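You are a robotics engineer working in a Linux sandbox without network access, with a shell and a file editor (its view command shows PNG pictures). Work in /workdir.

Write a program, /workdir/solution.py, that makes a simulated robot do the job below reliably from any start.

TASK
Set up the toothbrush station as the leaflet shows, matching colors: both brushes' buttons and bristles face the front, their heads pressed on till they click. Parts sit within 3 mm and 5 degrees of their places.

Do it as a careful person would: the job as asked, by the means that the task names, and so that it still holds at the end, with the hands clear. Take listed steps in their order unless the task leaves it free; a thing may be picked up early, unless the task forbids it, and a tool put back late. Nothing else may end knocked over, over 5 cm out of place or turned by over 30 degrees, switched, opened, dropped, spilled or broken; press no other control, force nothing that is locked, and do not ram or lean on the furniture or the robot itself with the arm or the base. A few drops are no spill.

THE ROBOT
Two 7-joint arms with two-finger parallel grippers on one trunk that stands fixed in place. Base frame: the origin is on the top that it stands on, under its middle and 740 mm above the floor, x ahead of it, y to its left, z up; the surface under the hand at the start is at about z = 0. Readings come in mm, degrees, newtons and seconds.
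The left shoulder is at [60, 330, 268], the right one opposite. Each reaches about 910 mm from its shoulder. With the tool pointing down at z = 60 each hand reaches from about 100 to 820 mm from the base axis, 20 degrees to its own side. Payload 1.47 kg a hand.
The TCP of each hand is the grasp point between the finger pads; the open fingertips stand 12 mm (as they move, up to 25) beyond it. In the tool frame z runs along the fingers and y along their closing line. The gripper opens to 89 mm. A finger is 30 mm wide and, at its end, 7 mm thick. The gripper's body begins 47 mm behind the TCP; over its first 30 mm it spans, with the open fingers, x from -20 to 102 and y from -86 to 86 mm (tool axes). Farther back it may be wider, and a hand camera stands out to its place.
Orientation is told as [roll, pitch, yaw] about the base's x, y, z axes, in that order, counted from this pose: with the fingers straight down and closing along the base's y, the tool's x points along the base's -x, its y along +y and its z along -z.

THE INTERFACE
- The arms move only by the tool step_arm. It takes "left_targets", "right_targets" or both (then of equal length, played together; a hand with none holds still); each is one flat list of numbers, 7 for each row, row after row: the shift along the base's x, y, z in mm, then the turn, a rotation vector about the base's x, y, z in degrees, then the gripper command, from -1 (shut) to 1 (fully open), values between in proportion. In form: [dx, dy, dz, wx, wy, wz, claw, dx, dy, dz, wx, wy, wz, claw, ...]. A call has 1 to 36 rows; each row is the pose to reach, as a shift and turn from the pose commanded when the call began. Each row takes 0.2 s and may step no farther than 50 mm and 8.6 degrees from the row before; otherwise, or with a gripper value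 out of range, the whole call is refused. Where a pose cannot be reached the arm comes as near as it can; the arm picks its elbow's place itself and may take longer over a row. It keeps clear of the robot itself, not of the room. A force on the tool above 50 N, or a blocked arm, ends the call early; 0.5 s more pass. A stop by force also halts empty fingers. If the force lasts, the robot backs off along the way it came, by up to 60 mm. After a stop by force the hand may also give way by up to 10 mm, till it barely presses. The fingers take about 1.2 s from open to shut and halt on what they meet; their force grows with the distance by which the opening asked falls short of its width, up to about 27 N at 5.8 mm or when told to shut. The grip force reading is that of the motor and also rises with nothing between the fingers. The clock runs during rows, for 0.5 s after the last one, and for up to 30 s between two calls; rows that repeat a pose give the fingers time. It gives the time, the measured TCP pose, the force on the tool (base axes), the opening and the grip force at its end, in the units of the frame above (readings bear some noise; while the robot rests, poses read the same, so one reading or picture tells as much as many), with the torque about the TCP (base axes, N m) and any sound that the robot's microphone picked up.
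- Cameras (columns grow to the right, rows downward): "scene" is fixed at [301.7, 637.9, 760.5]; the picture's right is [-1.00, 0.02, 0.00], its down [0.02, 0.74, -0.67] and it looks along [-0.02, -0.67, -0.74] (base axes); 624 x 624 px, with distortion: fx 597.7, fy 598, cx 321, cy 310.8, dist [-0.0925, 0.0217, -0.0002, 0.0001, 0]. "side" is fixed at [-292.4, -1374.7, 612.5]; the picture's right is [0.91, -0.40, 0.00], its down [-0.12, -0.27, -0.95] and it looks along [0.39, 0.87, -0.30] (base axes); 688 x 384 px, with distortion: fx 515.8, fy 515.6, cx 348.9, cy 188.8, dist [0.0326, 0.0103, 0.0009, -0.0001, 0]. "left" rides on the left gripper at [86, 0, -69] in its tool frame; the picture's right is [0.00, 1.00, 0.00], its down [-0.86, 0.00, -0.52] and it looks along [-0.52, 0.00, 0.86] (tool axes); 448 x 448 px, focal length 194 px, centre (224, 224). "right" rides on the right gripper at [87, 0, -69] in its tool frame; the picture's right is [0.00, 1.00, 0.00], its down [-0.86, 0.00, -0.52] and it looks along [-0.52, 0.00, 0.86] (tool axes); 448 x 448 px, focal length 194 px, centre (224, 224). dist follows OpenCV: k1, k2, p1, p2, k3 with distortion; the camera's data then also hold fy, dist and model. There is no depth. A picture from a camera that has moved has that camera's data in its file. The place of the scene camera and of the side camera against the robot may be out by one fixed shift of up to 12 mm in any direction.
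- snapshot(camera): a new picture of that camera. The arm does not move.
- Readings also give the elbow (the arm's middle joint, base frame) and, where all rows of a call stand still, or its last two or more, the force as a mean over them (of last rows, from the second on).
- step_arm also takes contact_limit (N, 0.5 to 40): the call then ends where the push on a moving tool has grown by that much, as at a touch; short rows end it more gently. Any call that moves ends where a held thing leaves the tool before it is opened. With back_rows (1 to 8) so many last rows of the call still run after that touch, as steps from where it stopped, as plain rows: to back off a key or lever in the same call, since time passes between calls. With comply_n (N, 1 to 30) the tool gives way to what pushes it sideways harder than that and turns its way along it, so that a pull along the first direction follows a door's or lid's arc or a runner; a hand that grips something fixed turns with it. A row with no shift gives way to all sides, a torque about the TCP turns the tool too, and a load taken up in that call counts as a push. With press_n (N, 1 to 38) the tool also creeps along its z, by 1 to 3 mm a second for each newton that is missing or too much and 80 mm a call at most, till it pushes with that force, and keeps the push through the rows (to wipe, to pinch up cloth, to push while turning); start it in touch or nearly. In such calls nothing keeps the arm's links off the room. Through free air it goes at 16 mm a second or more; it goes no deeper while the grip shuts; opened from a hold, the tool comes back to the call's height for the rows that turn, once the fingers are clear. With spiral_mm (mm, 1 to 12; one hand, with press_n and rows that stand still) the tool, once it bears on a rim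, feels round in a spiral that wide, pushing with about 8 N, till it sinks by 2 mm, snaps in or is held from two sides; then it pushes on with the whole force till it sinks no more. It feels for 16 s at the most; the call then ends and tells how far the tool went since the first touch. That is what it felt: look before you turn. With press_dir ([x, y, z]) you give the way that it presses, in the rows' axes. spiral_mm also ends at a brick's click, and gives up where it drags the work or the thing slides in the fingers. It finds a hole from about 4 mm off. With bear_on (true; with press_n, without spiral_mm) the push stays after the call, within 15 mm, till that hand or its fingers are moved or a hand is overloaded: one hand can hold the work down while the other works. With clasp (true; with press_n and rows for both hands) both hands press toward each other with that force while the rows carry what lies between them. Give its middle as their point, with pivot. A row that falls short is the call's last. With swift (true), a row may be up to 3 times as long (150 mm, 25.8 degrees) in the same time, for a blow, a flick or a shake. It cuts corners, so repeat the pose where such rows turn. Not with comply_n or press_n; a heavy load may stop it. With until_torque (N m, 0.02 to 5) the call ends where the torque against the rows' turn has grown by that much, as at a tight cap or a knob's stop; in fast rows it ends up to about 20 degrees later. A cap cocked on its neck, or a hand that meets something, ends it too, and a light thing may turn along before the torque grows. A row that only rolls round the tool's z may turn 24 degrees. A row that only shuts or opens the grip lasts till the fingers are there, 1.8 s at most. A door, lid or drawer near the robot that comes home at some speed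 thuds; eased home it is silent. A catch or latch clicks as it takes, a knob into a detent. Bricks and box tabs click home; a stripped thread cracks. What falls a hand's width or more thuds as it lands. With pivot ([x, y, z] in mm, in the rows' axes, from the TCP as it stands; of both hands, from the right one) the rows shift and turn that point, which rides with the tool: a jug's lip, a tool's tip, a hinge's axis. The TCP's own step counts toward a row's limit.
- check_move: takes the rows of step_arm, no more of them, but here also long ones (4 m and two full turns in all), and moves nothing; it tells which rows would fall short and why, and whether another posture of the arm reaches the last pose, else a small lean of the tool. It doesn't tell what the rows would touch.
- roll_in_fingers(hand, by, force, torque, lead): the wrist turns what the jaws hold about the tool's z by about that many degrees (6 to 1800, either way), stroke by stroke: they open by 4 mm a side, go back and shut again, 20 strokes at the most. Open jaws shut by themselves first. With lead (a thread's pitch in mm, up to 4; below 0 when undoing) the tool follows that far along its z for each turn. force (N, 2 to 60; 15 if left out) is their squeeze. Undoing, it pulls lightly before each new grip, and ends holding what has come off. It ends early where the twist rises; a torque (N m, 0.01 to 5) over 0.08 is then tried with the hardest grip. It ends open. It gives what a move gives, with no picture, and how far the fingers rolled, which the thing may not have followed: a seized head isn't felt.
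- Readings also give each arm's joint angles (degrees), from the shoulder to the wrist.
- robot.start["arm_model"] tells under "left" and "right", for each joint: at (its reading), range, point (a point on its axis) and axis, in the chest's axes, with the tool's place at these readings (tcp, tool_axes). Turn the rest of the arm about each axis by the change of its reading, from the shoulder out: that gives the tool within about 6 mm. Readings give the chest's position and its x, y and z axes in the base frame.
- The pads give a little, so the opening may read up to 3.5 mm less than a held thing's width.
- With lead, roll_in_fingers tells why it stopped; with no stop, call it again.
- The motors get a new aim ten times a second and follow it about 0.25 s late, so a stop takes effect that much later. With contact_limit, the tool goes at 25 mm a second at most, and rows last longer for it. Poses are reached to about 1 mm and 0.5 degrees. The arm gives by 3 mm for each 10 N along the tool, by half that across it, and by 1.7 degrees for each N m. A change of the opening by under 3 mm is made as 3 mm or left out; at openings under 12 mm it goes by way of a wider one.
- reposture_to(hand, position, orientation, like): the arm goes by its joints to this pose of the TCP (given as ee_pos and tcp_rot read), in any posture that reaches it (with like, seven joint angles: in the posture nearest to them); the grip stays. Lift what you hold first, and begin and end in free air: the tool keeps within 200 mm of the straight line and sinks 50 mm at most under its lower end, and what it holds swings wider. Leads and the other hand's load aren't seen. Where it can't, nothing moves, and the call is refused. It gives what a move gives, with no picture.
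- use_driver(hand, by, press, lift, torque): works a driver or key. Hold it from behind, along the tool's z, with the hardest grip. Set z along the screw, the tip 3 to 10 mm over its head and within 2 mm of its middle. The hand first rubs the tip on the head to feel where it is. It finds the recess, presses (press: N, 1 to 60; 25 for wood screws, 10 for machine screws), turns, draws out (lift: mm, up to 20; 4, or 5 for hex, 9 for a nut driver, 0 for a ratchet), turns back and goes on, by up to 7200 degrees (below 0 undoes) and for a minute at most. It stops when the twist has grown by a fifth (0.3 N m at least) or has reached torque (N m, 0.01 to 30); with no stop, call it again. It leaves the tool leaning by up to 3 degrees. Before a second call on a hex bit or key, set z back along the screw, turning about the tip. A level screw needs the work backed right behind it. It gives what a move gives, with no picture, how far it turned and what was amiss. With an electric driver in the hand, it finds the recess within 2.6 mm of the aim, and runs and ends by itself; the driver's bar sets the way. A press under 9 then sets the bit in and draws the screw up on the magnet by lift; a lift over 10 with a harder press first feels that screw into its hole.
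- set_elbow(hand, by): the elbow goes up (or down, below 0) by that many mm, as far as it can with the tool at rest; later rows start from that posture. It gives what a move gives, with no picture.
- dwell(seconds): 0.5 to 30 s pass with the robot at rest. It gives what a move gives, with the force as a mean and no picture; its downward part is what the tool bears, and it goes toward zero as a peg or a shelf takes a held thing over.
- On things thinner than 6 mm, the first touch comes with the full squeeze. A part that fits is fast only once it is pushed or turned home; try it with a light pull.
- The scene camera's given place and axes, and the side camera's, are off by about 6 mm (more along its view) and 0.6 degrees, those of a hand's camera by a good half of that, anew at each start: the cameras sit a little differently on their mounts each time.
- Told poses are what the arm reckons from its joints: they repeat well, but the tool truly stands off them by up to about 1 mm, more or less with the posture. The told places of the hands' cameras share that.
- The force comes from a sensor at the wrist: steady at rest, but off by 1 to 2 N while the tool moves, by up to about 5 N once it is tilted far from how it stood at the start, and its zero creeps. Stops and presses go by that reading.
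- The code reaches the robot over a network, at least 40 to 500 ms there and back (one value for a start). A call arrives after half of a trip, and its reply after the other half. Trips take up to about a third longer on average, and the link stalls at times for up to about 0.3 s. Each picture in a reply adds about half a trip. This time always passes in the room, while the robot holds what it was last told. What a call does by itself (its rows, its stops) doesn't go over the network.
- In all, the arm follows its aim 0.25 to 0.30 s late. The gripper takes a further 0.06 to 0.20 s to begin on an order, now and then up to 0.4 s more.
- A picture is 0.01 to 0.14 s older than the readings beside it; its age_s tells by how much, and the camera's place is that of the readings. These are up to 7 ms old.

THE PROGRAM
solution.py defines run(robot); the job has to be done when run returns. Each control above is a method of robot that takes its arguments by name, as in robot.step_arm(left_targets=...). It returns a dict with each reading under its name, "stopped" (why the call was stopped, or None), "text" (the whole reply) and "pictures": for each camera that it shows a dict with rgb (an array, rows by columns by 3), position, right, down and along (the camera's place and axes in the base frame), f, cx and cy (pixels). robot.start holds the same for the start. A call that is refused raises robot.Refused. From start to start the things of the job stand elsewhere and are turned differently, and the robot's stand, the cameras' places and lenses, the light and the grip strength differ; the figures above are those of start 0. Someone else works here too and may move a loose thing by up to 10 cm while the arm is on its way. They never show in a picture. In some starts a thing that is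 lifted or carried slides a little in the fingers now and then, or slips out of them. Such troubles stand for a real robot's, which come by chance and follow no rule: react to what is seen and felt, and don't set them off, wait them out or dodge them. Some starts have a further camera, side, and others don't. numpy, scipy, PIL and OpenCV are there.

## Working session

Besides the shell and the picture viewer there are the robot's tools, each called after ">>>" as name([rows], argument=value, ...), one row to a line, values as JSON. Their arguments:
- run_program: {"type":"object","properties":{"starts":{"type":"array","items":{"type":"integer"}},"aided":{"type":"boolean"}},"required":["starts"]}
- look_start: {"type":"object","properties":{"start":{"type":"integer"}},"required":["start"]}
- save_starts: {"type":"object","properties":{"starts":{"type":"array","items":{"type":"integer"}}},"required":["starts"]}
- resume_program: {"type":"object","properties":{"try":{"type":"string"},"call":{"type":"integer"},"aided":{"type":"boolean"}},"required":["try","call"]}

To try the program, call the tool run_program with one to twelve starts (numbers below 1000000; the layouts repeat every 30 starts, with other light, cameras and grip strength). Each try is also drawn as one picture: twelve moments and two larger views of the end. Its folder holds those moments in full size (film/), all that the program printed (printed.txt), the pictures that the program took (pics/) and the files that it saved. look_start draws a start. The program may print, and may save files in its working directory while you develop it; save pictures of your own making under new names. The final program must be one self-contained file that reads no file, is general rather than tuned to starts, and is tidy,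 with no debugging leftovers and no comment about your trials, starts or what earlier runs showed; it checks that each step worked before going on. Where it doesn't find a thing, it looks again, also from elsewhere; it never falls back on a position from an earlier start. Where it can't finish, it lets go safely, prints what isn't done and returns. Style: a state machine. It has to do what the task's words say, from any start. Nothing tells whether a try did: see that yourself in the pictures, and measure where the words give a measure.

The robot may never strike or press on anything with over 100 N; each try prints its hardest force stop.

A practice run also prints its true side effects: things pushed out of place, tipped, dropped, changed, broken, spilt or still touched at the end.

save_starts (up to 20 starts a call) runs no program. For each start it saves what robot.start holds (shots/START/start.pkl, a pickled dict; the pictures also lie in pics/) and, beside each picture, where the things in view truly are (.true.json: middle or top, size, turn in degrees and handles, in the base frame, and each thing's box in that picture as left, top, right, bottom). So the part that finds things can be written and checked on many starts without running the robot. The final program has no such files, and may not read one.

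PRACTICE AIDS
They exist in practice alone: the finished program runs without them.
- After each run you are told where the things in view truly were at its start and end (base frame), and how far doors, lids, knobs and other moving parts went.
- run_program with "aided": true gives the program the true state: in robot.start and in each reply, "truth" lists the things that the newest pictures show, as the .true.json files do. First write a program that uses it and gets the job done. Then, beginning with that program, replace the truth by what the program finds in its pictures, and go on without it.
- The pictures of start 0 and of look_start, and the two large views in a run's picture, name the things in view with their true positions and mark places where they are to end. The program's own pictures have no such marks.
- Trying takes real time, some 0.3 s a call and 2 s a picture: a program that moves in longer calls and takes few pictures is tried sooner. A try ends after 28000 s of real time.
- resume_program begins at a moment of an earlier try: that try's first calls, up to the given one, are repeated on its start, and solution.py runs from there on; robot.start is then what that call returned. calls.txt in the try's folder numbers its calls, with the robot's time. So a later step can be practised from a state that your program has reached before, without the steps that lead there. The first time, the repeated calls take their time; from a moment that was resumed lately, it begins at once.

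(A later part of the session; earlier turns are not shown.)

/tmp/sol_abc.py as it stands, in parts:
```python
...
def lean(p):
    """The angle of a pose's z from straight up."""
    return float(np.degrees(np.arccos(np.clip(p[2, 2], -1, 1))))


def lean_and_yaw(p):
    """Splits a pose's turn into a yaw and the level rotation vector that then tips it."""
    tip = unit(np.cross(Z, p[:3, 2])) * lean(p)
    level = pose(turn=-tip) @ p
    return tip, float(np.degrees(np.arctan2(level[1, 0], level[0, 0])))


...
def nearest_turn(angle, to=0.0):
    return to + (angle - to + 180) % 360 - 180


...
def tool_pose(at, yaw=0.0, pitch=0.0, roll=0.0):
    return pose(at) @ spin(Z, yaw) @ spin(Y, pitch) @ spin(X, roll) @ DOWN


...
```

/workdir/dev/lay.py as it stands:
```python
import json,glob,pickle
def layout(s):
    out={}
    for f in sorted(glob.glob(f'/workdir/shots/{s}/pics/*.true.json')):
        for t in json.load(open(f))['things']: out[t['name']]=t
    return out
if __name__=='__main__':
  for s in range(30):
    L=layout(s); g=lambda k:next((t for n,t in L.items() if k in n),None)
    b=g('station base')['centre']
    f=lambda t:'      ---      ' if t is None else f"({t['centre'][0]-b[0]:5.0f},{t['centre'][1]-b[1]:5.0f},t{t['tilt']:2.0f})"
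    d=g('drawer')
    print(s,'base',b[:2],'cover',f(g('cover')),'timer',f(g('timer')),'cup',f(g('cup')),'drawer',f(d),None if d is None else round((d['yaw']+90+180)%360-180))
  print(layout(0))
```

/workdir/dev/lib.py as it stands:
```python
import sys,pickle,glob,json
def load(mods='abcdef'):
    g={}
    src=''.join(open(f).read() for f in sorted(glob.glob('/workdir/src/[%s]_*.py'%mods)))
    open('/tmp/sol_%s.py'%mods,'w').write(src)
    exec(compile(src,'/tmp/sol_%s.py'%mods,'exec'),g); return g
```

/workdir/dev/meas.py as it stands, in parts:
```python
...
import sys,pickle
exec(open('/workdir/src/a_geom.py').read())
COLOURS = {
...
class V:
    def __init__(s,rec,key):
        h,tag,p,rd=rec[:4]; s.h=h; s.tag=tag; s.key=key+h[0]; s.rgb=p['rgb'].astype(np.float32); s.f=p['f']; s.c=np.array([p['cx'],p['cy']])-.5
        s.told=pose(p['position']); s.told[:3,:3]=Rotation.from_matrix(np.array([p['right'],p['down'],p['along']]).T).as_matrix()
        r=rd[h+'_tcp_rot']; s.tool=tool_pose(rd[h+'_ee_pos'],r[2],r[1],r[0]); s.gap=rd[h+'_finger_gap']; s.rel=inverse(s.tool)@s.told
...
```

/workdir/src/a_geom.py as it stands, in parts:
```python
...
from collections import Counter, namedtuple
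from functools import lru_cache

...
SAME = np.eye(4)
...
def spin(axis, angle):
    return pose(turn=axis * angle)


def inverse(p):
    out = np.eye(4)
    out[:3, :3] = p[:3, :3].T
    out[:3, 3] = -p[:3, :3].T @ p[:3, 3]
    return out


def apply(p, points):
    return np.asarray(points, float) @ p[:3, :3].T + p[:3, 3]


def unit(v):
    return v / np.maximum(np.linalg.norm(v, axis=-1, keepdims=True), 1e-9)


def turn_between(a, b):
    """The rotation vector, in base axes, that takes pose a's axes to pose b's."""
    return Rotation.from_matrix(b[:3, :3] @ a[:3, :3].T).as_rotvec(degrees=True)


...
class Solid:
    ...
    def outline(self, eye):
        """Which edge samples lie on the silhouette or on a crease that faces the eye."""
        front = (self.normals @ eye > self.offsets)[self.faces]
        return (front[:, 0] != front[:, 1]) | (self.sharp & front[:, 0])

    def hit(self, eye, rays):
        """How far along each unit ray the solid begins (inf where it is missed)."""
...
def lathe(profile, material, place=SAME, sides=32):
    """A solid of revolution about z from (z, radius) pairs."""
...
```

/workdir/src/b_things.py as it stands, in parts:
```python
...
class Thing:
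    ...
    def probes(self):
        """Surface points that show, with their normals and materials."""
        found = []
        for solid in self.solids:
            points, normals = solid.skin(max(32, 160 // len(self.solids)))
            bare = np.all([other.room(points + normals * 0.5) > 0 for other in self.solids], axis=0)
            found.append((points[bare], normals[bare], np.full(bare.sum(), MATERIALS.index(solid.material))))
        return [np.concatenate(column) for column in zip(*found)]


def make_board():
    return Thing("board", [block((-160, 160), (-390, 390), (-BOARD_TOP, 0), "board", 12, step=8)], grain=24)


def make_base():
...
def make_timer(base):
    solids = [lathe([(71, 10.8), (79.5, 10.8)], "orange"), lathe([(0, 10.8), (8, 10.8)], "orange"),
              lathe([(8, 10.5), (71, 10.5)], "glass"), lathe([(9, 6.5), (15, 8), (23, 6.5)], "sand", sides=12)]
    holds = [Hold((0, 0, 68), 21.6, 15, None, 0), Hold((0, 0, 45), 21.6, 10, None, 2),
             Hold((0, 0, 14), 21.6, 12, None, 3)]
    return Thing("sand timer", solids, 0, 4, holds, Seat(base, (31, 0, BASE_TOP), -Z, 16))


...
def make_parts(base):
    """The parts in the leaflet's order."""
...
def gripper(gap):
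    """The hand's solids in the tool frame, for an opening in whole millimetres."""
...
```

```bash
cd /workdir; cat > src/c_sight.py <<'E'


# ---------------------------------------------------------------------- pictures

# Each material's log brightness, log red/green and log blue/green, counted from the board's.
# The first nine are told apart by their tint; the rest count as white.
COLOURS = {
    "white": (0.1, 0.16, 0.09), "board": (0, 0, 0), "glass": (-0.25, 0.0, 0.11), "red": (-0.85, 1.05, -0.03),
    "orange": (-0.5, 0.62, -0.57), "blue": (-0.85, -0.32, 0.6), "pink": (-0.55, 0.69, 0.31),
    "green": (-0.55, -0.36, -0.46), "yellow": (-0.25, 0.3, -0.78),
    "table": (0.25, 0.16, 0.03), "grey": (-0.6, 0.13, 0.14), "black": (-1.8, 0.13, 0.13),
    "steel": (-0.5, 0.13, 0.09), "hidden": (0, 0, 0),
}
MATERIALS = list(COLOURS)
PALETTE = np.array([COLOURS[m] for m in MATERIALS])
TINTS = 9
TINT_OF = np.array([m if m < TINTS else 0 for m in range(len(MATERIALS))])
TABLE, GLASS, HIDDEN = (MATERIALS.index(m) for m in ("table", "glass", "hidden"))


def colour_features(rgb):
    log = np.log(np.maximum(rgb, 0) + 10.0)
    return np.stack([log.mean(-1), log[..., 0] - log[..., 1], log[..., 2] - log[..., 1]], -1)


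def board_colour(rgb):
    """The colour of the lit board, taken as the commonest greenish one; None if it hardly shows."""
    pixels = colour_features(rgb[::3, ::3]).reshape(-1, 3)
    pixels = pixels[(pixels[:, 0] > 4) & (pixels[:, 1] < -0.03) & (pixels[:, 1] > -0.35) & (pixels[:, 2] < 0.02)]
    if len(pixels) < 1500:
        return None
    for share in (0.6, 0.8):
        miss = np.linalg.norm(pixels[:, 1:] - np.median(pixels[:, 1:], 0), axis=1)
        pixels = pixels[miss <= np.quantile(miss, share)]
    return np.median(pixels[pixels[:, 0] >= np.median(pixels[:, 0])], 0)


def tint_shares(rgb, balance):
    """For each tint, how likely each pixel shows it."""
    features = (colour_features(rgb) - balance).astype(np.float32)
    red, blue = features[..., 1] - COLOURS["white"][1], features[..., 2] - COLOURS["white"][2]
    glare = np.clip((250 - rgb.min(-1)) / 40, 0, 1)
    red, blue = red * glare, blue * glare
    likes = []
    for tint in PALETTE[:TINTS, 1:] - PALETTE[0, 1:]:
        strength = float(np.linalg.norm(tint))
        a, b = map(float, unit(tint))
        share = np.clip(red * a + blue * b, 0.55 * strength, 1.4 * strength)
        spread = 0.035 + 0.13 * strength if strength else 0.055
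        miss = ((red - share * a) ** 2 + (blue - share * b) ** 2) / spread ** 2
        likes.append(np.square(np.square(1 / (1 + miss / 5))) / (1 + 4 * strength))
    likes = np.array(likes)
    return likes / (likes.sum(0) + 0.002)


class Camera:
    """What is learnt about a hand's camera: how it truly sits on its mount, and its colour cast."""

    def __init__(self):
        self.mount = np.zeros(6)
        self.balance = np.array([4.9, -0.16, -0.12])


class View:
    """A picture from a hand's camera, taken with the tool at a known pose."""

    def __init__(self, camera, picture, tool, hands):
        self.camera, self.tool, self.hands = camera, tool, hands
        self.rgb = picture["rgb"].astype(np.float32)
        self.size = np.array(self.rgb.shape[1::-1])
        self.focal, self.centre = float(picture["f"]), np.array([picture["cx"], picture["cy"]]) - 0.5
        self.told = pose(picture["position"])
        self.told[:3, :3] = Rotation.from_matrix(
            np.array([picture["right"], picture["down"], picture["along"]]).T).as_matrix()
        self.sway = np.zeros(4)
        balance = board_colour(self.rgb)
        self.balance = camera.balance = camera.balance if balance is None else balance

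    @property
    def pose(self):
        return pose(self.sway[:3]) @ self.told @ pose(self.camera.mount[:3], self.camera.mount[3:])

    @cached_property
    def tints(self):
        return tint_shares(cv2.GaussianBlur(self.rgb, (0, 0), 0.7), self.balance)

    def frame_of(self, thing):
        """The frame in which a thing's pose is kept."""
        return pose(self.sway[:3]) @ self.tool if thing.holder else SAME

    def pixels(self, local):
        return self.centre + self.focal * local[..., :2] / np.maximum(local[..., 2:], 1)

    def colours(self, pixels):
        flat = pixels.reshape(len(pixels), -1, 2).astype(np.float32)
        found = cv2.remap(self.rgb, flat[..., 0], flat[..., 1], cv2.INTER_CUBIC, borderMode=cv2.BORDER_REPLICATE)
        return found.reshape(*pixels.shape[:-1], 3)

    def cast(self, pixels, things):
        """What should show at these pixels: its distance, its material and its solid's id."""
        rays = unit(np.hstack([(pixels - self.centre) / self.focal, np.ones((len(pixels), 1))]))
        depth, material, solid_id = np.full(len(rays), np.inf), np.full(len(rays), TABLE), np.zeros(len(rays), int)
        eye = self.pose
        for solids, place in self.hands + [(t.solids, self.frame_of(t) @ t.pose) for t in things]:
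            local = inverse(place) @ eye
            turned = rays @ local[:3, :3].T
            for solid in solids:
                found = solid.hit(local[:3, 3], turned)
                nearer = found < depth
                depth[nearer], material[nearer], solid_id[nearer] = (
                    found[nearer], MATERIALS.index(solid.material), id(solid))
        return depth, material, solid_id


# ---------------------------------------------------------------------- fitting outlines to edges

# The visible edge samples of a thing in a view: the points and how a shift of each moves it across its
# edge (camera axes), its miss in pixels, its length, its clearness and the step in brightness there.
Edges = namedtuple("Edges", "points slopes miss length clear step")


def expected_edges(view, thing, things):
    """The samples of a thing's outline that should show, their directions and the change of colour across."""
    place = inverse(view.pose) @ view.frame_of(thing) @ thing.pose
    eye = inverse(place)[:3, 3]
    chosen = [(s, s.outline(eye)) for s in thing.solids]
    points = apply(place, np.vstack([s.points[shows] for s, shows in chosen]))
    spans = np.vstack([s.spans[shows] for s, shows in chosen]) @ place[:3, :3].T
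    owner = np.concatenate([np.full(shows.sum(), id(s)) for s, shows in chosen])
    at, along = view.pixels(points), view.pixels(points + spans / 2) - view.pixels(points - spans / 2)
    keep = (at > 5).all(1) & (at < view.size - 6).all(1) & (points[:, 2] > 20) & (np.hypot(*along.T) > 0.2)
    points, owner, at, along = points[keep], owner[keep], at[keep], along[keep]
    across = unit(along[:, ::-1] * (-1, 1))
    depth, material, solid = (column.reshape(4, -1) for column in view.cast(
        np.vstack([at + across * step for step in (-0.4, 0.4, -1.6, 1.6)]), things))
    own = solid[:2] == owner
    keep = own.any(0) & (own | (depth[:2] > np.linalg.norm(points, axis=1) - 2.5)).all(0)
    keep &= (material[:2] == material[2:]).all(0) & (material != HIDDEN).all(0)
    keep &= (material[0] != material[1]) & (own | (material[:2] != GLASS)).all(0)
    return points[keep], at[keep], along[keep], (PALETTE[material[1]] - PALETTE[material[0]])[keep]


def find_edges(view, thing, things, reach):
    """Looks for each expected edge within reach pixels of where it should be."""
    points, at, along, change = expected_edges(view, thing, things)
    if not len(points):
        return None
    length, along = np.minimum(np.hypot(*along.T), 3), unit(along)
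    across, rows = along[:, ::-1] * (-1, 1), np.arange(len(at))
    steps = np.arange(-reach - 1, reach + 1.01, 0.25)
    lines = at[:, None] + steps[:, None] * across[:, None]
    profile = np.mean([view.colours(lines + side * along[:, None]) for side in (-0.8, 0, 0.8)], 0)
    features = colour_features(profile)
    rise = features[:, 8:] - features[:, :-8]
    tint = change[:, 1:] / np.maximum(np.linalg.norm(change[:, 1:], axis=1), 0.08)[:, None]
    score = (rise[..., 1:] * tint[:, None]).sum(-1) + np.where(
        abs(change[:, :1]) > 0.65, 0.5 * rise[..., 0] * np.sign(change[:, :1]), 0.2 * abs(rise[..., 0]))
    best = (score * np.exp(-0.5 * (steps[4:-4] / reach) ** 2)).argmax(1)
    level = (profile * unit(profile[rows, best + 8] - profile[rows, best])[:, None]).sum(-1)
    steep, miss = np.maximum(level[:, 4:] - level[:, :-4], 0) ** 2 + 1e-9, steps[4:-4][best]
    for _ in range(4):
        weight = steep * np.exp(-0.5 * (steps[2:-2] - miss[:, None]) ** 2)
        miss = (weight * steps[2:-2]).sum(1) / weight.sum(1)
    slopes = np.column_stack([across, -(across * points[:, :2]).sum(1) / points[:, 2]]) * view.focal / points[:, 2:]
    clear = np.clip((score[rows, best] - 0.02) / 0.06, 0, 1)
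    return Edges(points, slopes, miss, length, clear, np.tanh(2 * rise[rows, best, 0]))


# How far a pose may be off, as shifts along and turns about the axes of the frame that it is kept in.
LEVEL = (10, 10, 0.5, 0.2, 0.2, 20)
ANYHOW = (10, 10, 4, 10, 10, 20)
MOUNT = (4, 4, 6, 0.4, 0.4, 0.4)
SWAY = (0.5, 0.5, 0.5, 0.3)


def fit(doubts, views, things, cameras=(), reaches=(5, 3, 2, 1.5)):
    """Shifts the things in doubts, and the mounts of these cameras, till the outlines lie on the edges.

    Gives for each thing the share of its outline that was found, and that outline's length in pixels.
    """
    before = {thing: thing.pose for thing in doubts}
    sigmas = {**doubts, **{camera: MOUNT for camera in cameras}, **{view: SWAY for view in views}}
    ends = np.cumsum([len(sigma) for sigma in sigmas.values()])
    part = {key: slice(end - len(sigma), end) for (key, sigma), end in zip(sigmas.items(), ends)}
    firmness = 1 / np.concatenate(list(sigmas.values())) ** 2
    for reach in reaches:
        drift = [np.r_[t.pose[:3, 3] - before[t][:3, 3], turn_between(before[t], t.pose)] for t in doubts]
        pull = -firmness * np.concatenate(drift + [c.mount for c in cameras] + [v.sway for v in views])
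        stiffness = np.diag(firmness)
        tally = {thing: np.zeros(2) for thing in doubts}
        for view, thing in itertools.product(views, doubts):
            edges = find_edges(view, thing, things, reach)
            if edges is None:
                continue
            eye = inverse(view.frame_of(thing)) @ view.pose
            slopes, arms = edges.slopes @ eye[:3, :3].T, apply(eye, edges.points) - thing.pose[:3, 3]
            rates = np.zeros((len(slopes), len(pull)))
            rates[:, part[thing]] = np.hstack([slopes, np.radians(np.cross(arms, slopes))])
            rates[:, part[view]] = np.column_stack([slopes * (0 if thing.holder else -1), edges.step])
            if view.camera in cameras:
                rates[:, part[view.camera]] = -np.hstack([edges.slopes,
                                                          np.radians(np.cross(edges.points, edges.slopes))])
            miss = edges.miss - view.sway[3] * edges.step
            weight = edges.length * edges.clear / (1 + (4 * miss / reach) ** 2) ** 2
            stiffness += rates.T @ (rates * weight[:, None])
            pull += rates.T @ (weight * miss)
            tally[thing] += (edges.length * edges.clear) @ (abs(miss) < 0.9), edges.length.sum()
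        for thing in doubts:
            if not thing.faced:
                axis = np.r_[0, 0, 0, thing.pose[:3, 2]]
                stiffness[part[thing], part[thing]] += np.outer(axis, axis) * 100
        change = np.linalg.solve(stiffness, pull)
        for thing in doubts:
            place = thing.pose[:3, 3] + change[part[thing]][:3]
            thing.pose = pose(turn=change[part[thing]][3:]) @ thing.pose
            thing.pose[:3, 3] = place
        for camera in cameras:
            camera.mount = camera.mount + change[part[camera]]
        for view in views:
            view.sway = view.sway + change[part[view]]
    return {thing: (found / max(length, 1), length) for thing, (found, length) in tally.items()}


# ---------------------------------------------------------------------- searching by colour

class Evidence:
    """Says how well poses of a thing agree with the colours in some views, beside what is known already."""
    STRIDE = 3

    def __init__(self, thing, views, others):
        self.thing, self.views, self.layers = thing, views, []
        for view in views:
            columns, rows = (np.arange(1, n + 2, self.STRIDE) for n in view.size)
            grid = np.stack(np.meshgrid(columns, rows), -1)
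            depth, material, _ = (a.reshape(grid.shape[:2]) for a in view.cast(grid.reshape(-1, 2), others))
            self.layers.append((depth.astype(np.float32), np.where(material == HIDDEN, -1, TINT_OF[material])))

    def at(self, index, local, tint):
        """From -1 to 1 for points in a view's camera frame: whether their pixels have this tint."""
        view, (depth, backdrop) = self.views[index], self.layers[index]
        x, y, z = local
        scale = np.float32(view.focal) / np.maximum(z, 1)
        u, v = (x * scale + np.float32(view.centre[0] + 0.5)), (y * scale + np.float32(view.centre[1] + 0.5))
        shows = (z > 20) & (u > 0) & (v > 0) & (u < view.size[0]) & (v < view.size[1])
        u, v = (u * shows).astype(np.int32), (v * shows).astype(np.int32)
        cell = v // self.STRIDE * depth.shape[1] + u // self.STRIDE
        shows &= (depth.take(cell) + 12) ** 2 > x * x + y * y + z * z
        value, behind = 2 * view.tints.take((tint * view.size[1] + v) * view.size[0] + u) - 1, backdrop.take(cell)
        return np.where((behind == tint) | (behind < 0), np.minimum(value, 0.1), value) * shows, shows

    def of_points(self, points, tint):
        total, count = 0, 0.5
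        for index, view in enumerate(self.views):
            value, shows = self.at(index, apply(inverse(view.pose) @ view.frame_of(self.thing), points).T, tint)
            total, count = total + value, count + shows
        return total / count

    def of_poses(self, poses):
        points, normals, tints = self.thing.probes()
        total, count = 0, 0.25 * len(points)
        for index, view in enumerate(self.views):
            places = (inverse(view.pose) @ view.frame_of(self.thing) @ poses).astype(np.float32)
            turns, shifts = places[:, :3, :3], places[:, :3, 3]
            local = (turns.transpose(1, 0, 2).reshape(-1, 3) @ points.T).reshape(3, len(poses), -1) + shifts.T[..., None]
            facing = np.einsum("nij,ni->nj", turns, shifts) @ normals.T + (points * normals).sum(1) < 0
            value, shows = self.at(index, local, tints)
            total, count = total + (value * facing).sum(1), count + (shows & facing).sum(1)
        return total / count

    def climb(self, start, spread, about, rounds=5):
        """The best pose near start, which may shift and turn about a point by about spread."""
        random, mean, spread = np.random.default_rng(0), np.zeros(6), np.array(spread, float)
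        for _ in range(rounds):
            tries = mean + spread * random.standard_normal((240, 6))
            tries[0] = mean
            poses = np.tile(SAME, (len(tries), 1, 1))
            poses[:, :3, :3] = Rotation.from_rotvec(tries[:, 3:], degrees=True).as_matrix()
            poses[:, :3, 3] = tries[:, :3] + about - poses[:, :3, :3] @ about
            scores = self.of_poses(poses @ start)
            best = tries[np.argsort(-scores)[:24]]
            mean, spread = best.mean(0), 0.8 * best.std(0) + 0.2 * spread
        return pose(mean[:3] + about, mean[3:]) @ pose(-about) @ start


def resting_turns(thing, tilt):
    """Ways for a thing to rest on z = 0 at this tilt, with its key solid over the origin."""
    if tilt in (0, 180):
        turns = [spin(Z, yaw) @ spin(Y, tilt) for yaw in range(0, 360, 15 if thing.faced else 360)]
    else:
        turns = [spin(Z, way) @ spin(Y, tilt) @ spin(Z, yaw)
                 for way in range(0, 360, 15) for yaw in range(0, 360, 90 if thing.faced else 360)]
    for turn in turns:
        turn[:3, 3] = *-apply(turn, thing.key.middle)[:2], -apply(turn, thing.corners)[:, 2].min()
    return np.array(turns)


def guesses(evidence, area, floor, tilt, count):
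    """The likeliest distinct poses of a thing that rests within an area, each with its score."""
    thing, turns = evidence.thing, resting_turns(evidence.thing, tilt)
    height = floor + np.median(turns[:, 2, :3] @ thing.key.middle + turns[:, 2, 3])
    grid = np.stack(np.meshgrid(*(np.arange(low, high, thing.grain) for low, high in zip(*area)), [height]), -1)
    likely = evidence.of_points(grid.reshape(-1, 3), TINT_OF[MATERIALS.index(thing.key.material)])
    likely = cv2.GaussianBlur(likely.reshape(grid.shape[:2]), (0, 0), thing.key.radius / thing.grain / 4).ravel()
    places = grid.reshape(-1, 3)[np.argsort(-likely)[:max(50, min(200, 3000 // len(turns)))]]
    poses = np.repeat(turns[None], len(places), 0)
    poses[..., :3, 3] += np.column_stack([places[:, :2], np.full(len(places), floor)])[:, None]
    poses = poses.reshape(-1, 4, 4)
    scores, found = evidence.of_poses(poses), []
    marks = poses[:, :3, :3] @ thing.corners[::len(thing.corners) // 7].T + poses[:, :3, 3:]
    for _ in range(count):
        best = scores.argmax()
        found.append((scores[best], poses[best]))
        scores = np.where(np.linalg.norm(marks - marks[best], axis=1).mean(1) < 3 * thing.grain, -1, scores)
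    return found
E
python3 - <<'E'
import re
p='/workdir/src/a_geom.py'; s=open(p).read()
s=s.replace("from functools import lru_cache","from functools import cached_property, lru_cache"); open(p,'w').write(s)
p='/workdir/src/b_things.py'; s=open(p).read()
s=s.replace('''        """Surface points that show, with their normals and materials."""''','''        """Surface points that show, with their normals and tints."""''')
s=s.replace('''            found.append((points[bare], normals[bare], np.full(bare.sum(), MATERIALS.index(solid.material))))''','''            tints = np.full(bare.sum(), TINT_OF[MATERIALS.index(solid.material)], np.int32)
            found.append((points[bare].astype(np.float32), normals[bare].astype(np.float32), tints))''')
s=s.replace(''', lathe([(9, 6.5), (15, 8), (23, 6.5)], "sand", sides=12)]''',''']''')
open(p,'w').write(s)
E
cat > dev/t1.py <<'E'
import sys,time; sys.path.insert(0,'/workdir/dev')
from lib import *; globals().update(load('abc'))
SHOW=np.array([(255,255,255),(60,120,80),(0,200,220),(255,0,0),(255,130,0),(0,0,255),(255,100,200),(0,255,0),(255,255,0)],float)
def cls(rgb):
    rgb=rgb.astype(np.float32); t=time.time(); b=board_colour(rgb); P=tint_shares(cv2.GaussianBlur(rgb,(0,0),.7),b if b is not None else np.array([4.9,-.16,-.12])); print(None if b is None else b.round(2),P.dtype,round(time.time()-t,3)); return np.einsum('mij,mc->ijc',P,SHOW).astype(np.uint8)
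if __name__=='__main__':
    ims=[]
    for f in sys.argv[1:]:
        rgb=cv2.imread(f)[...,::-1]; ims.append(np.vstack([rgb[:300][::-1,::-1],cls(rgb)[:300][::-1,::-1]]))
    n=4; cv2.imwrite('/tmp/m.png',np.vstack([np.hstack(ims[i:i+n]) for i in range(0,len(ims),n)])[...,::-1])
E
ls runs/009_start9/pics | head -5; python3 dev/t1.py shots/2/pics/000_left.png shots/3/pics/000_left.png shots/2/pics/000_right.png shots/4/pics/000_right.png $(ls runs/009_start9/pics/*.png | sed -n '8p;14p;25p') $(ls runs/010_start9/pics/*.png | tail -1)
```

```text
039_left.json
039_left.png
044_left.json
044_left.png
046_left.json
[ 5.18 -0.07 -0.23] float32 0.032
[ 5.3  -0.06  0.01] float32 0.023
[ 5.01 -0.09 -0.19] float32 0.025
[ 5.15 -0.12 -0.12] float32 0.022
[ 5.14 -0.11 -0.14] float32 0.022
[ 5.14 -0.11 -0.15] float32 0.023
[ 5.17 -0.12 -0.16] float32 0.022Traceback (most recent call last):
  File "/workdir/dev/t1.py", line 10, in <module>
    n=4; cv2.imwrite('/tmp/m.png',np.vstack([np.hstack(ims[i:i+n]) for i in range(0,len(ims),n)])[...,::-1])
                                  ~~~~~~~~~^^^^^^^^^^^^^^^^^^^^^^^^^^^^^^^^^^^^^^^^^^^^^^^^^^^^^^
    return _nx.concatenate(arrs, 0, dtype=dtype, casting=casting)
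           ~~~~~~~~~~~~~~~^^^^^^^^^^^^^^^^^^^^^^^^^^^^^^^^^^^^^^^
ValueError: all the input array dimensions except for the concatenation axis must match exactly, but along dimension 1, the array at index 0 has size 1792 and the array at index 1 has size 1344
```

View /tmp/m.png

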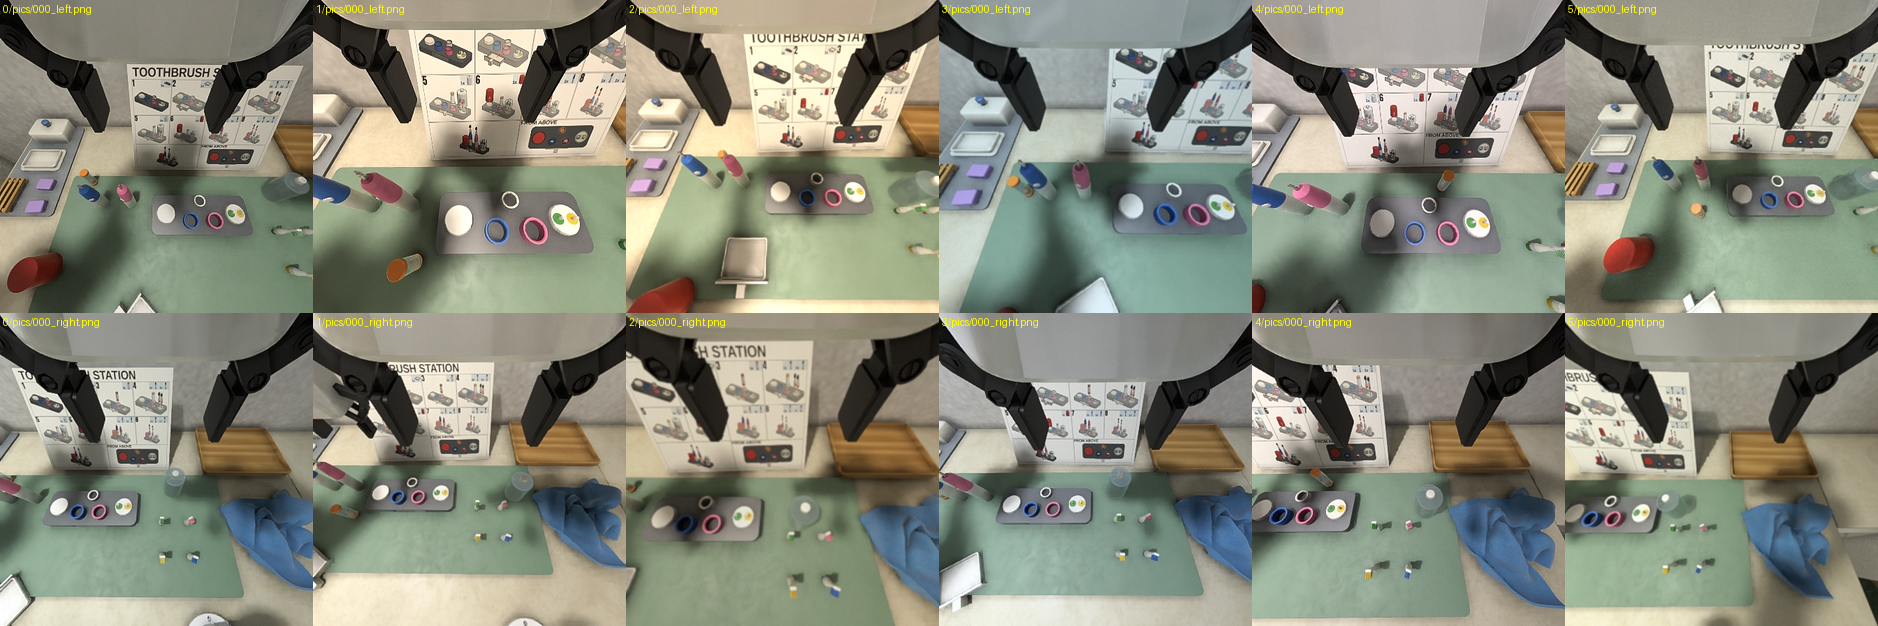

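```bash
cd /workdir; ls runs/009_start9/pics/*.png | wc -l; python3 dev/t1.py shots/2/pics/000_left.png shots/3/pics/000_left.png shots/2/pics/000_right.png shots/4/pics/000_right.png $(ls runs/009_start9/pics/*.png | sed -n '5p;11p;22p') $(ls runs/010_start9/pics/*.png | tail -1)
```

```text
24
[ 5.18 -0.07 -0.23] float32 0.042
[ 5.3  -0.06  0.01] float32 0.026
[ 5.01 -0.09 -0.19] float32 0.028
[ 5.15 -0.12 -0.12] float32 0.025
[ 5.13 -0.11 -0.14] float32 0.024
[ 5.17 -0.11 -0.14] float32 0.027
[ 5.18 -0.11 -0.14] float32 0.025
[ 5.17 -0.12 -0.16] float32 0.03
```

View /tmp/m.png

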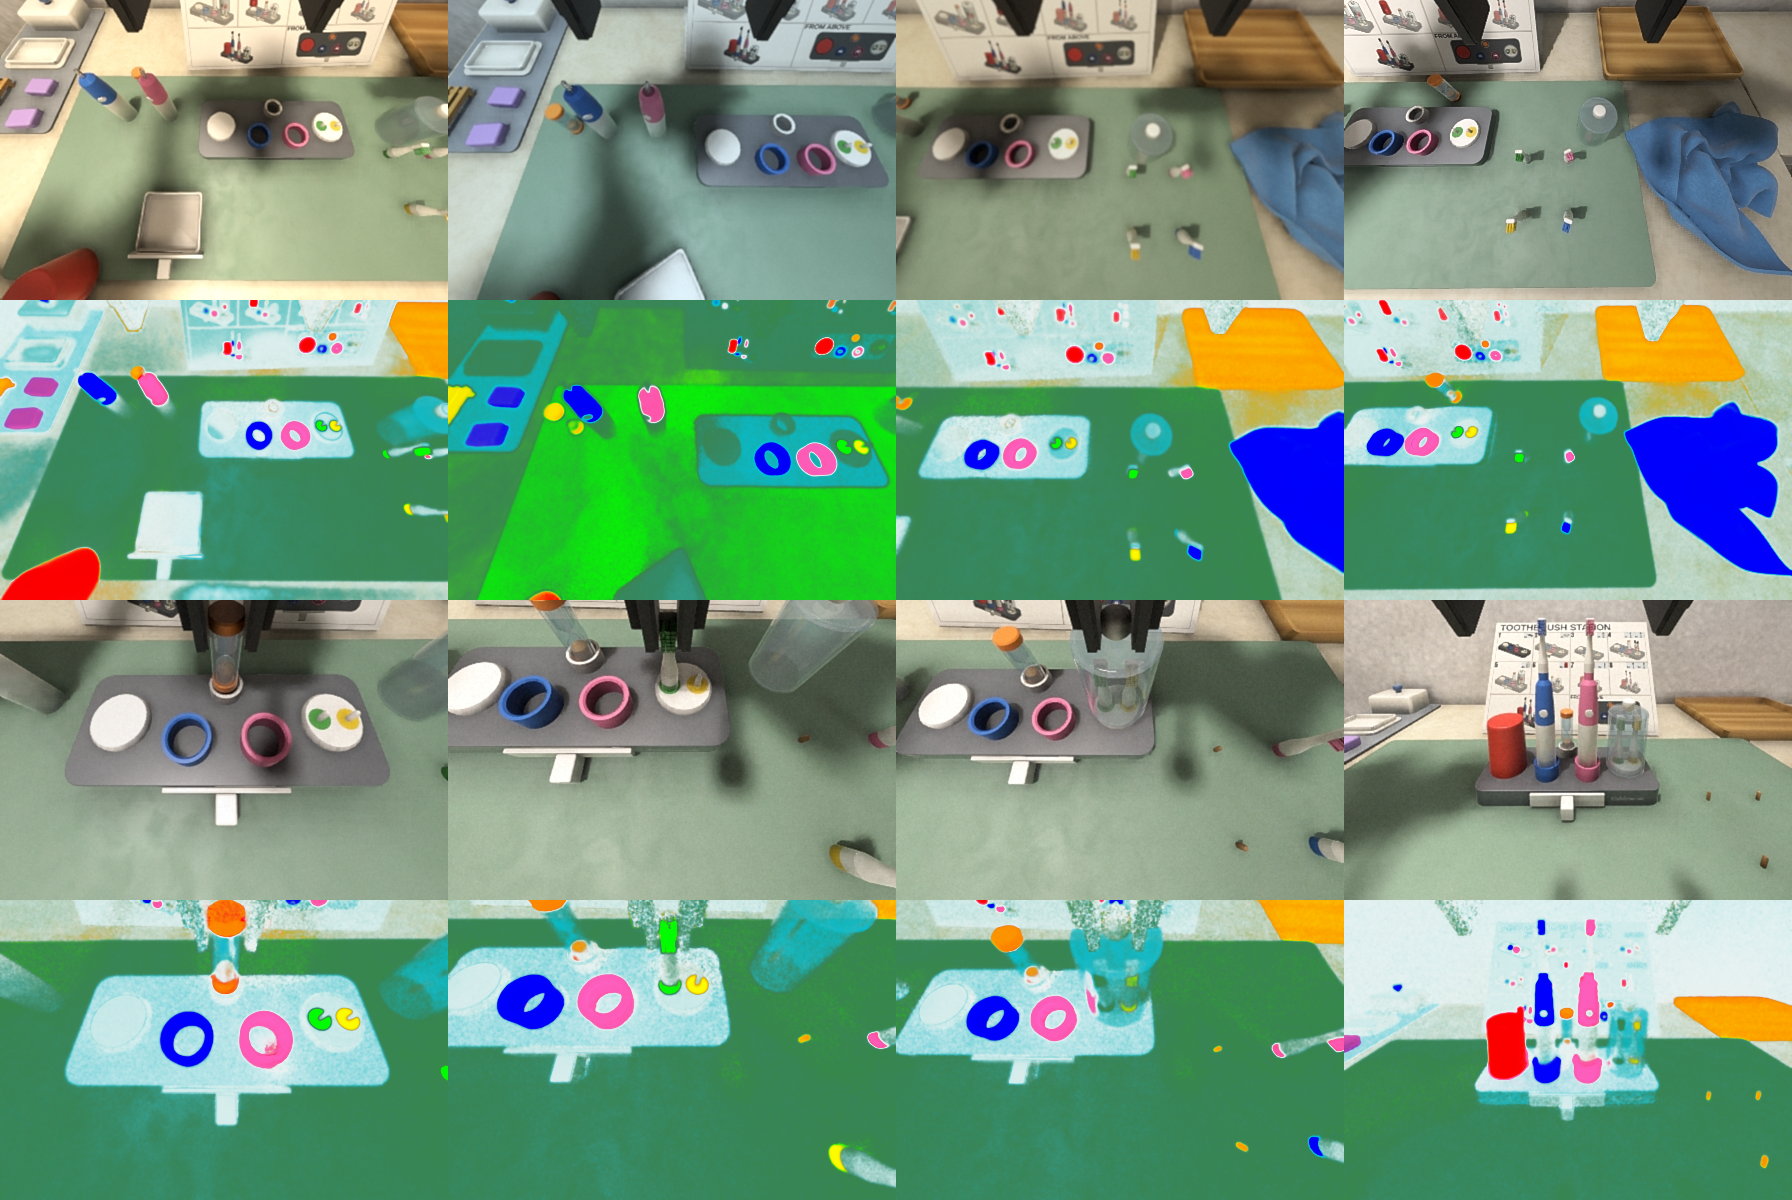

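```bash
cd /workdir; python3 - <<'E'
p='/workdir/src/c_sight.py'; s=open(p).read()
a=s.index('def board_colour'); b=s.index('def tint_shares')
s=s[:a]+'''def board_colour(rgb, guess):
    """The tint of the board: the common one nearest to the guess or, with no guess, the greenest common one."""
    features = colour_features(rgb[::3, ::3]).reshape(-1, 3)
    tints = features[(features[:, 0] > 4) & (abs(features[:, 1] - features[:, 2]) < 0.6), 1:]
    tint = guess if guess is not None else np.median(tints[np.argsort(tints.sum(1))[:len(tints) // 8]], 0)
    for _ in range(4):
        near = tints[np.linalg.norm(tints - tint, axis=1) < 0.05]
        if len(near) < 1500:
            break
        tint = near.mean(0)
    return tint


'''+s[b:]
s=s.replace('''    features = (colour_features(rgb) - balance).astype(np.float32)
    red, blue = features[..., 1] - COLOURS["white"][1], features[..., 2] - COLOURS["white"][2]
    glare = np.clip((250 - rgb.min(-1)) / 40, 0, 1)
    red, blue = red * glare, blue * glare
''','''    from_white = colour_features(rgb)[..., 1:] - (balance + PALETTE[0, 1:]).astype(np.float32)
    red, blue = np.moveaxis(from_white, -1, 0) * np.clip((250 - rgb.min(-1)) / 40, 0, 1)
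''')
s=s.replace('"white": (0.1, 0.16, 0.09)','"white": (0.1, 0.15, 0.09)').replace("else 0.055","else 0.06")
s=s.replace('''        self.mount = np.zeros(6)
        self.balance = np.array([4.9, -0.16, -0.12])''','''        self.mount, self.balance = np.zeros(6), None''')
s=s.replace('''        balance = board_colour(self.rgb)
        self.balance = camera.balance = camera.balance if balance is None else balance
''','''        self.balance = camera.balance = board_colour(self.rgb, camera.balance)
''')
open(p,'w').write(s)
p='/workdir/dev/t1.py'; s=open(p).read()
s=s.replace("board_colour(rgb)","board_colour(rgb,None)"); open(p,'w').write(s)
E
cat > dev/dv.py <<'E'
"""dev helpers: views from saved data, overlays, truth poses"""
import sys,time,pickle,json; sys.path.insert(0,'/workdir/dev')
from lib import *
from lay import layout
G=load(sys.argv[0].endswith('_full.py') and 'abcdef' or 'abc'); globals().update(G)
def tool_of(rd,h):
    r=rd[h+'_tcp_rot']; return tool_pose(rd[h+'_ee_pos'],r[2],r[1],r[0])
def mkview(cams,h,pic,rd):
    return View(cams[h],pic,tool_of(rd,h),[(gripper(int(round(rd[k+'_finger_gap']))),tool_of(rd,k)) for k in('left','right')])
def start_views(s,cams):
    st=pickle.load(open(f'/workdir/shots/{s}/start.pkl','rb'))
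    return [mkview(cams,h,st['pictures'][h],st) for h in('left','right')]
TN={'board':'toothbrush board','base':'toothbrush station base','drawer':'drip drawer','sand timer':'sand timer','cover':'brush head cover','cup':'upturned gargle cup','blue handle':'blue toothbrush handle','pink handle':'pink toothbrush handle',**{c+' head':c+' brush head' for c in('green','yellow','blue','pink')}}
def err(th,L,p=None):
    t=L.get(TN[th.name]); p=th.pose if p is None else p
    if t is None: return None
    c=apply(p,th.middle); dy=nearest_turn(lean_and_yaw(p)[1]-t['yaw']-90) if th.faced else 0
    return np.r_[c-t['centre'],dy,lean(p)-t.get('tilt',0)]
def overlay(v,things,show=None,s=2,crop=None,hands=False,reach=1.5):
    im=cv2.resize(v.rgb[...,::-1].astype(np.uint8),None,fx=s,fy=s,interpolation=cv2.INTER_CUBIC)
    def dot(u,c): cv2.circle(im,tuple(np.round(((u+.5)*s-.5)*4).astype(int)),3,c,-1,cv2.LINE_AA,2)
    for th in (show or things):
        e=find_edges(v,th,things,reach)
        if e is None: continue
        for u,m,c,st in zip(v.pixels(e.points),e.miss,e.clear,e.step): dot(u,(255,200,0) if c<.4 else (0,255,0) if abs(m-v.sway[3]*st)<.9 else (0,0,255))
    if hands:
        for sol,pl in v.hands:
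            for so in sol:
                loc=apply(inverse(v.pose)@pl,so.rings)
                if (loc[...,2]>10).all():
                    u=((v.pixels(loc)+.5)*s-.5).astype(np.int32); cv2.polylines(im,list(u)+list(u.transpose(1,0,2)),True,(0,255,255),1)
    if crop is not None: im=im[crop[1]*s:crop[3]*s,crop[0]*s:crop[2]*s]
    return np.ascontiguousarray(im[::-1,::-1])
def sheet(ims,cols=3,out='/tmp/m.png'):
    ims=list(ims)
    while len(ims)%cols: ims.append(np.zeros_like(ims[0]))
    cv2.imwrite(out,np.vstack([np.hstack(ims[i:i+cols]) for i in range(0,len(ims),cols)]))
np.set_printoptions(precision=1,suppress=True,linewidth=200)
E
cat > dev/t2.py <<'E'
from dv import *
def find(th,views,known,area,floor,tilts=(0,),n=3):
    ev=Evidence(th,views,known); c=[]
    for t in tilts: c+=guesses(ev,area,floor,t,n)
    c.sort(key=lambda x:-x[0]); out=[]
    for sc,p in c[:n]:
        g=th.grain
        p=ev.climb(p,(g,g,0,0,0,8*th.faced),apply(p,th.key.middle)); sc2=ev.of_poses(p[None])[0]
        th.pose=p; sw=[v.sway for v in views]
        sup,ln=fit({th:LEVEL},views,known+[th])[th]
        for v,w in zip(views,sw): v.sway=w
        out.append((sc2+sup,sc,sc2,sup,ln,th.pose))
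    out.sort(key=lambda x:-x[0]); th.pose=out[0][-1]; return out
ims=[]
for s in map(int,sys.argv[1:]):
    cams={'left':Camera(),'right':Camera()}; V=start_views(s,cams); L=layout(s); t0=time.time()
    board=make_board(); base=make_base(); parts=make_parts(base)
    o=find(board,V,[],((100,-300),(600,300)),0,n=1); print(s,'board',np.array(o[0][1:5])*[100,100,100,1],err(board,L),round(time.time()-t0,1))
    c=board.pose[:2,3]; area=(c-BOARD_HALF-40,c+BOARD_HALF+40); known=[board]
    o=find(base,V,known,area,8.6,n=2); known.append(base); print('  base',np.array(o[0][1:5])*[100,100,100,1],err(base,L),round(time.time()-t0,1))
    r=fit({base:LEVEL,board:LEVEL},V,known,list(cams.values())); print('  cal',[np.round(x[0],2) for x in r.values()],err(base,L),cams['left'].mount,cams['right'].mount)
    for th in sorted(parts,key=lambda t:-t.key.radius):
        o=find(th,V,known,area,8.6); e=err(th,L); good=e is not None and np.hypot(*e[:2])<10
        print('  %-12s'%th.name,np.array(o[0][1:5])*[100,100,100,1],e,'' if good else 'WRONG',' 2nd',np.array(o[1][1:5])*[100,100,100,1],round(time.time()-t0,1))
        if good: known.append(th)
    ims+=[overlay(v,known,hands=True) for v in V]
sheet(ims[:4],2)
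E
cd dev; python3 t2.py 3 2
```

```text
3 board [  15.6   25.8   33.3 1000.4] [  1.7 -39.9  -7.7   0.    0.2] 0.1
  base [ 15.6  18.6  16.1 473.1] [-232.3  230.1   -0.5 -135.1    0. ] 0.3
  cal [np.float64(0.15), np.float64(0.71)] [-229.3  236.2   -0.4 -139.1    0. ] [ 3.   2.1 -1.6 -0.1  0.  -0.1] [-4.8 -0.2 -5.5 -0.2  0.4  0.3]
  cup          [  4.4   8.2 100.   23.1] [-0.3  3.8  0.6  0.   0. ]   2nd [0. 0. 0. 0.] 0.4
  drawer       [ 33.5  37.6  21.3 473.4] [ 177.4  -95.4   -0.2 -125.5    0. ] WRONG  2nd [ 36.4  38.4  15.6 441.5] 0.5
  blue handle  [  3.7  25.1  11.9 219. ] [-151.  -673.1    0.1  166.3    0. ] WRONG  2nd [  3.5  17.3  17.1 215.4] 0.7
  pink handle  [  5.   10.3  59.9 371.7] [  3.4   3.5   0.1 -71.3   0. ]   2nd [ 3.   3.2 26.5 81.1] 0.8
  cover        [ -5.4  -3.9  16.2 382.3] [-62.2 241.2  -0.4   0.    0. ] WRONG  2nd [ -5.2  -3.1  15.  366.2] 0.9
  sand timer   [ -6.6  -6.4  24.8 100.1] [  95.9 -787.3    0.3    0.     0. ] WRONG  2nd [-6.9 -6.7 21.7 98.9] 1.0
  green head   [  4.5   5.4 100.    6.8] [-112.7  392.9   -0.7  -53.9    0. ] WRONG  2nd [ 4.6  4.7  9.8 23.6] 1.1
  yellow head  [2.  3.8 0.  0. ] [-49.2 375.4  -0.6 -25.1   0. ] WRONG  2nd [1.8 3.  0.  0. ] 1.1
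  blue head    [  6.6   6.1  30.4 223.8] [102.1 297.1  -1.6  10.1   0. ] WRONG  2nd [ -2.6   8.6  16.9 136.5] 1.3
  pink head    [  8.7  13.9  21.7 223. ] [ 21.8 238.8  -1.7 -52.6   0. ] WRONG  2nd [  3.4  17.2  14.4 231.9] 1.4Traceback (most recent call last):
  File "/workdir/dev/t2.py", line 26, in <module>
    ims+=[overlay(v,known,hands=True) for v in V]
          ~~~~~~~^^^^^^^^^^^^^^^^^^^^
  File "/workdir/dev/dv.py", line 31, in overlay
    u=((v.pixels(loc)+.5)*s-.5).astype(np.int32); cv2.polylines(im,list(u)+list(u.transpose(1,0,2)),True,(0,255,255),1)
                                                  ~~~~~~~~~~~~~^^^^^^^^^^^^^^^^^^^^^^^^^^^^^^^^^^^^^^^^^^^^^^^^^^^^^^^^
cv2.error: OpenCV(4.12.0) /io/opencv/modules/imgproc/src/drawing.cpp:2458: error: (-215:Assertion failed) p.checkVector(2, CV_32S) >= 0 in function 'polylines'
```

```bash
cd /workdir/dev; sed -i 's/list(u)+list(u.transpose(1,0,2))/[np.ascontiguousarray(q) for q in list(u)+list(u.transpose(1,0,2))]/' dv.py; cat > /tmp/d.py <<'E'
import sys; sys.path.insert(0,'/workdir/dev')
from dv import *
SHOW=np.array([(255,255,255),(60,120,80),(0,200,220),(255,0,0),(255,130,0),(0,0,255),(255,100,200),(0,255,0),(255,255,0)],float)
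cams={'left':Camera(),'right':Camera()}; V=start_views(3,cams); ims=[]
for v in V:
    print(v.balance.round(3).tolist(), (v.tints.max(0)).mean())
    ev=Evidence(make_board(),[v],[])
    ims+=[overlay(v,[],hands=True,s=1),np.einsum('mij,mc->ijc',v.tints,SHOW).astype(np.uint8)[::-1,::-1,::-1],cv2.resize(np.dstack([((ev.layers[0][1]+1)*100).astype(np.uint8)]*3),(448,448))[::-1,::-1]]
sheet(ims,3)
E
python3 /tmp/d.py
```

```text
[-0.23100000619888306, -0.07400000095367432] 0.78935367
[-0.1720000058412552, -0.09200000017881393] 0.7908378
```

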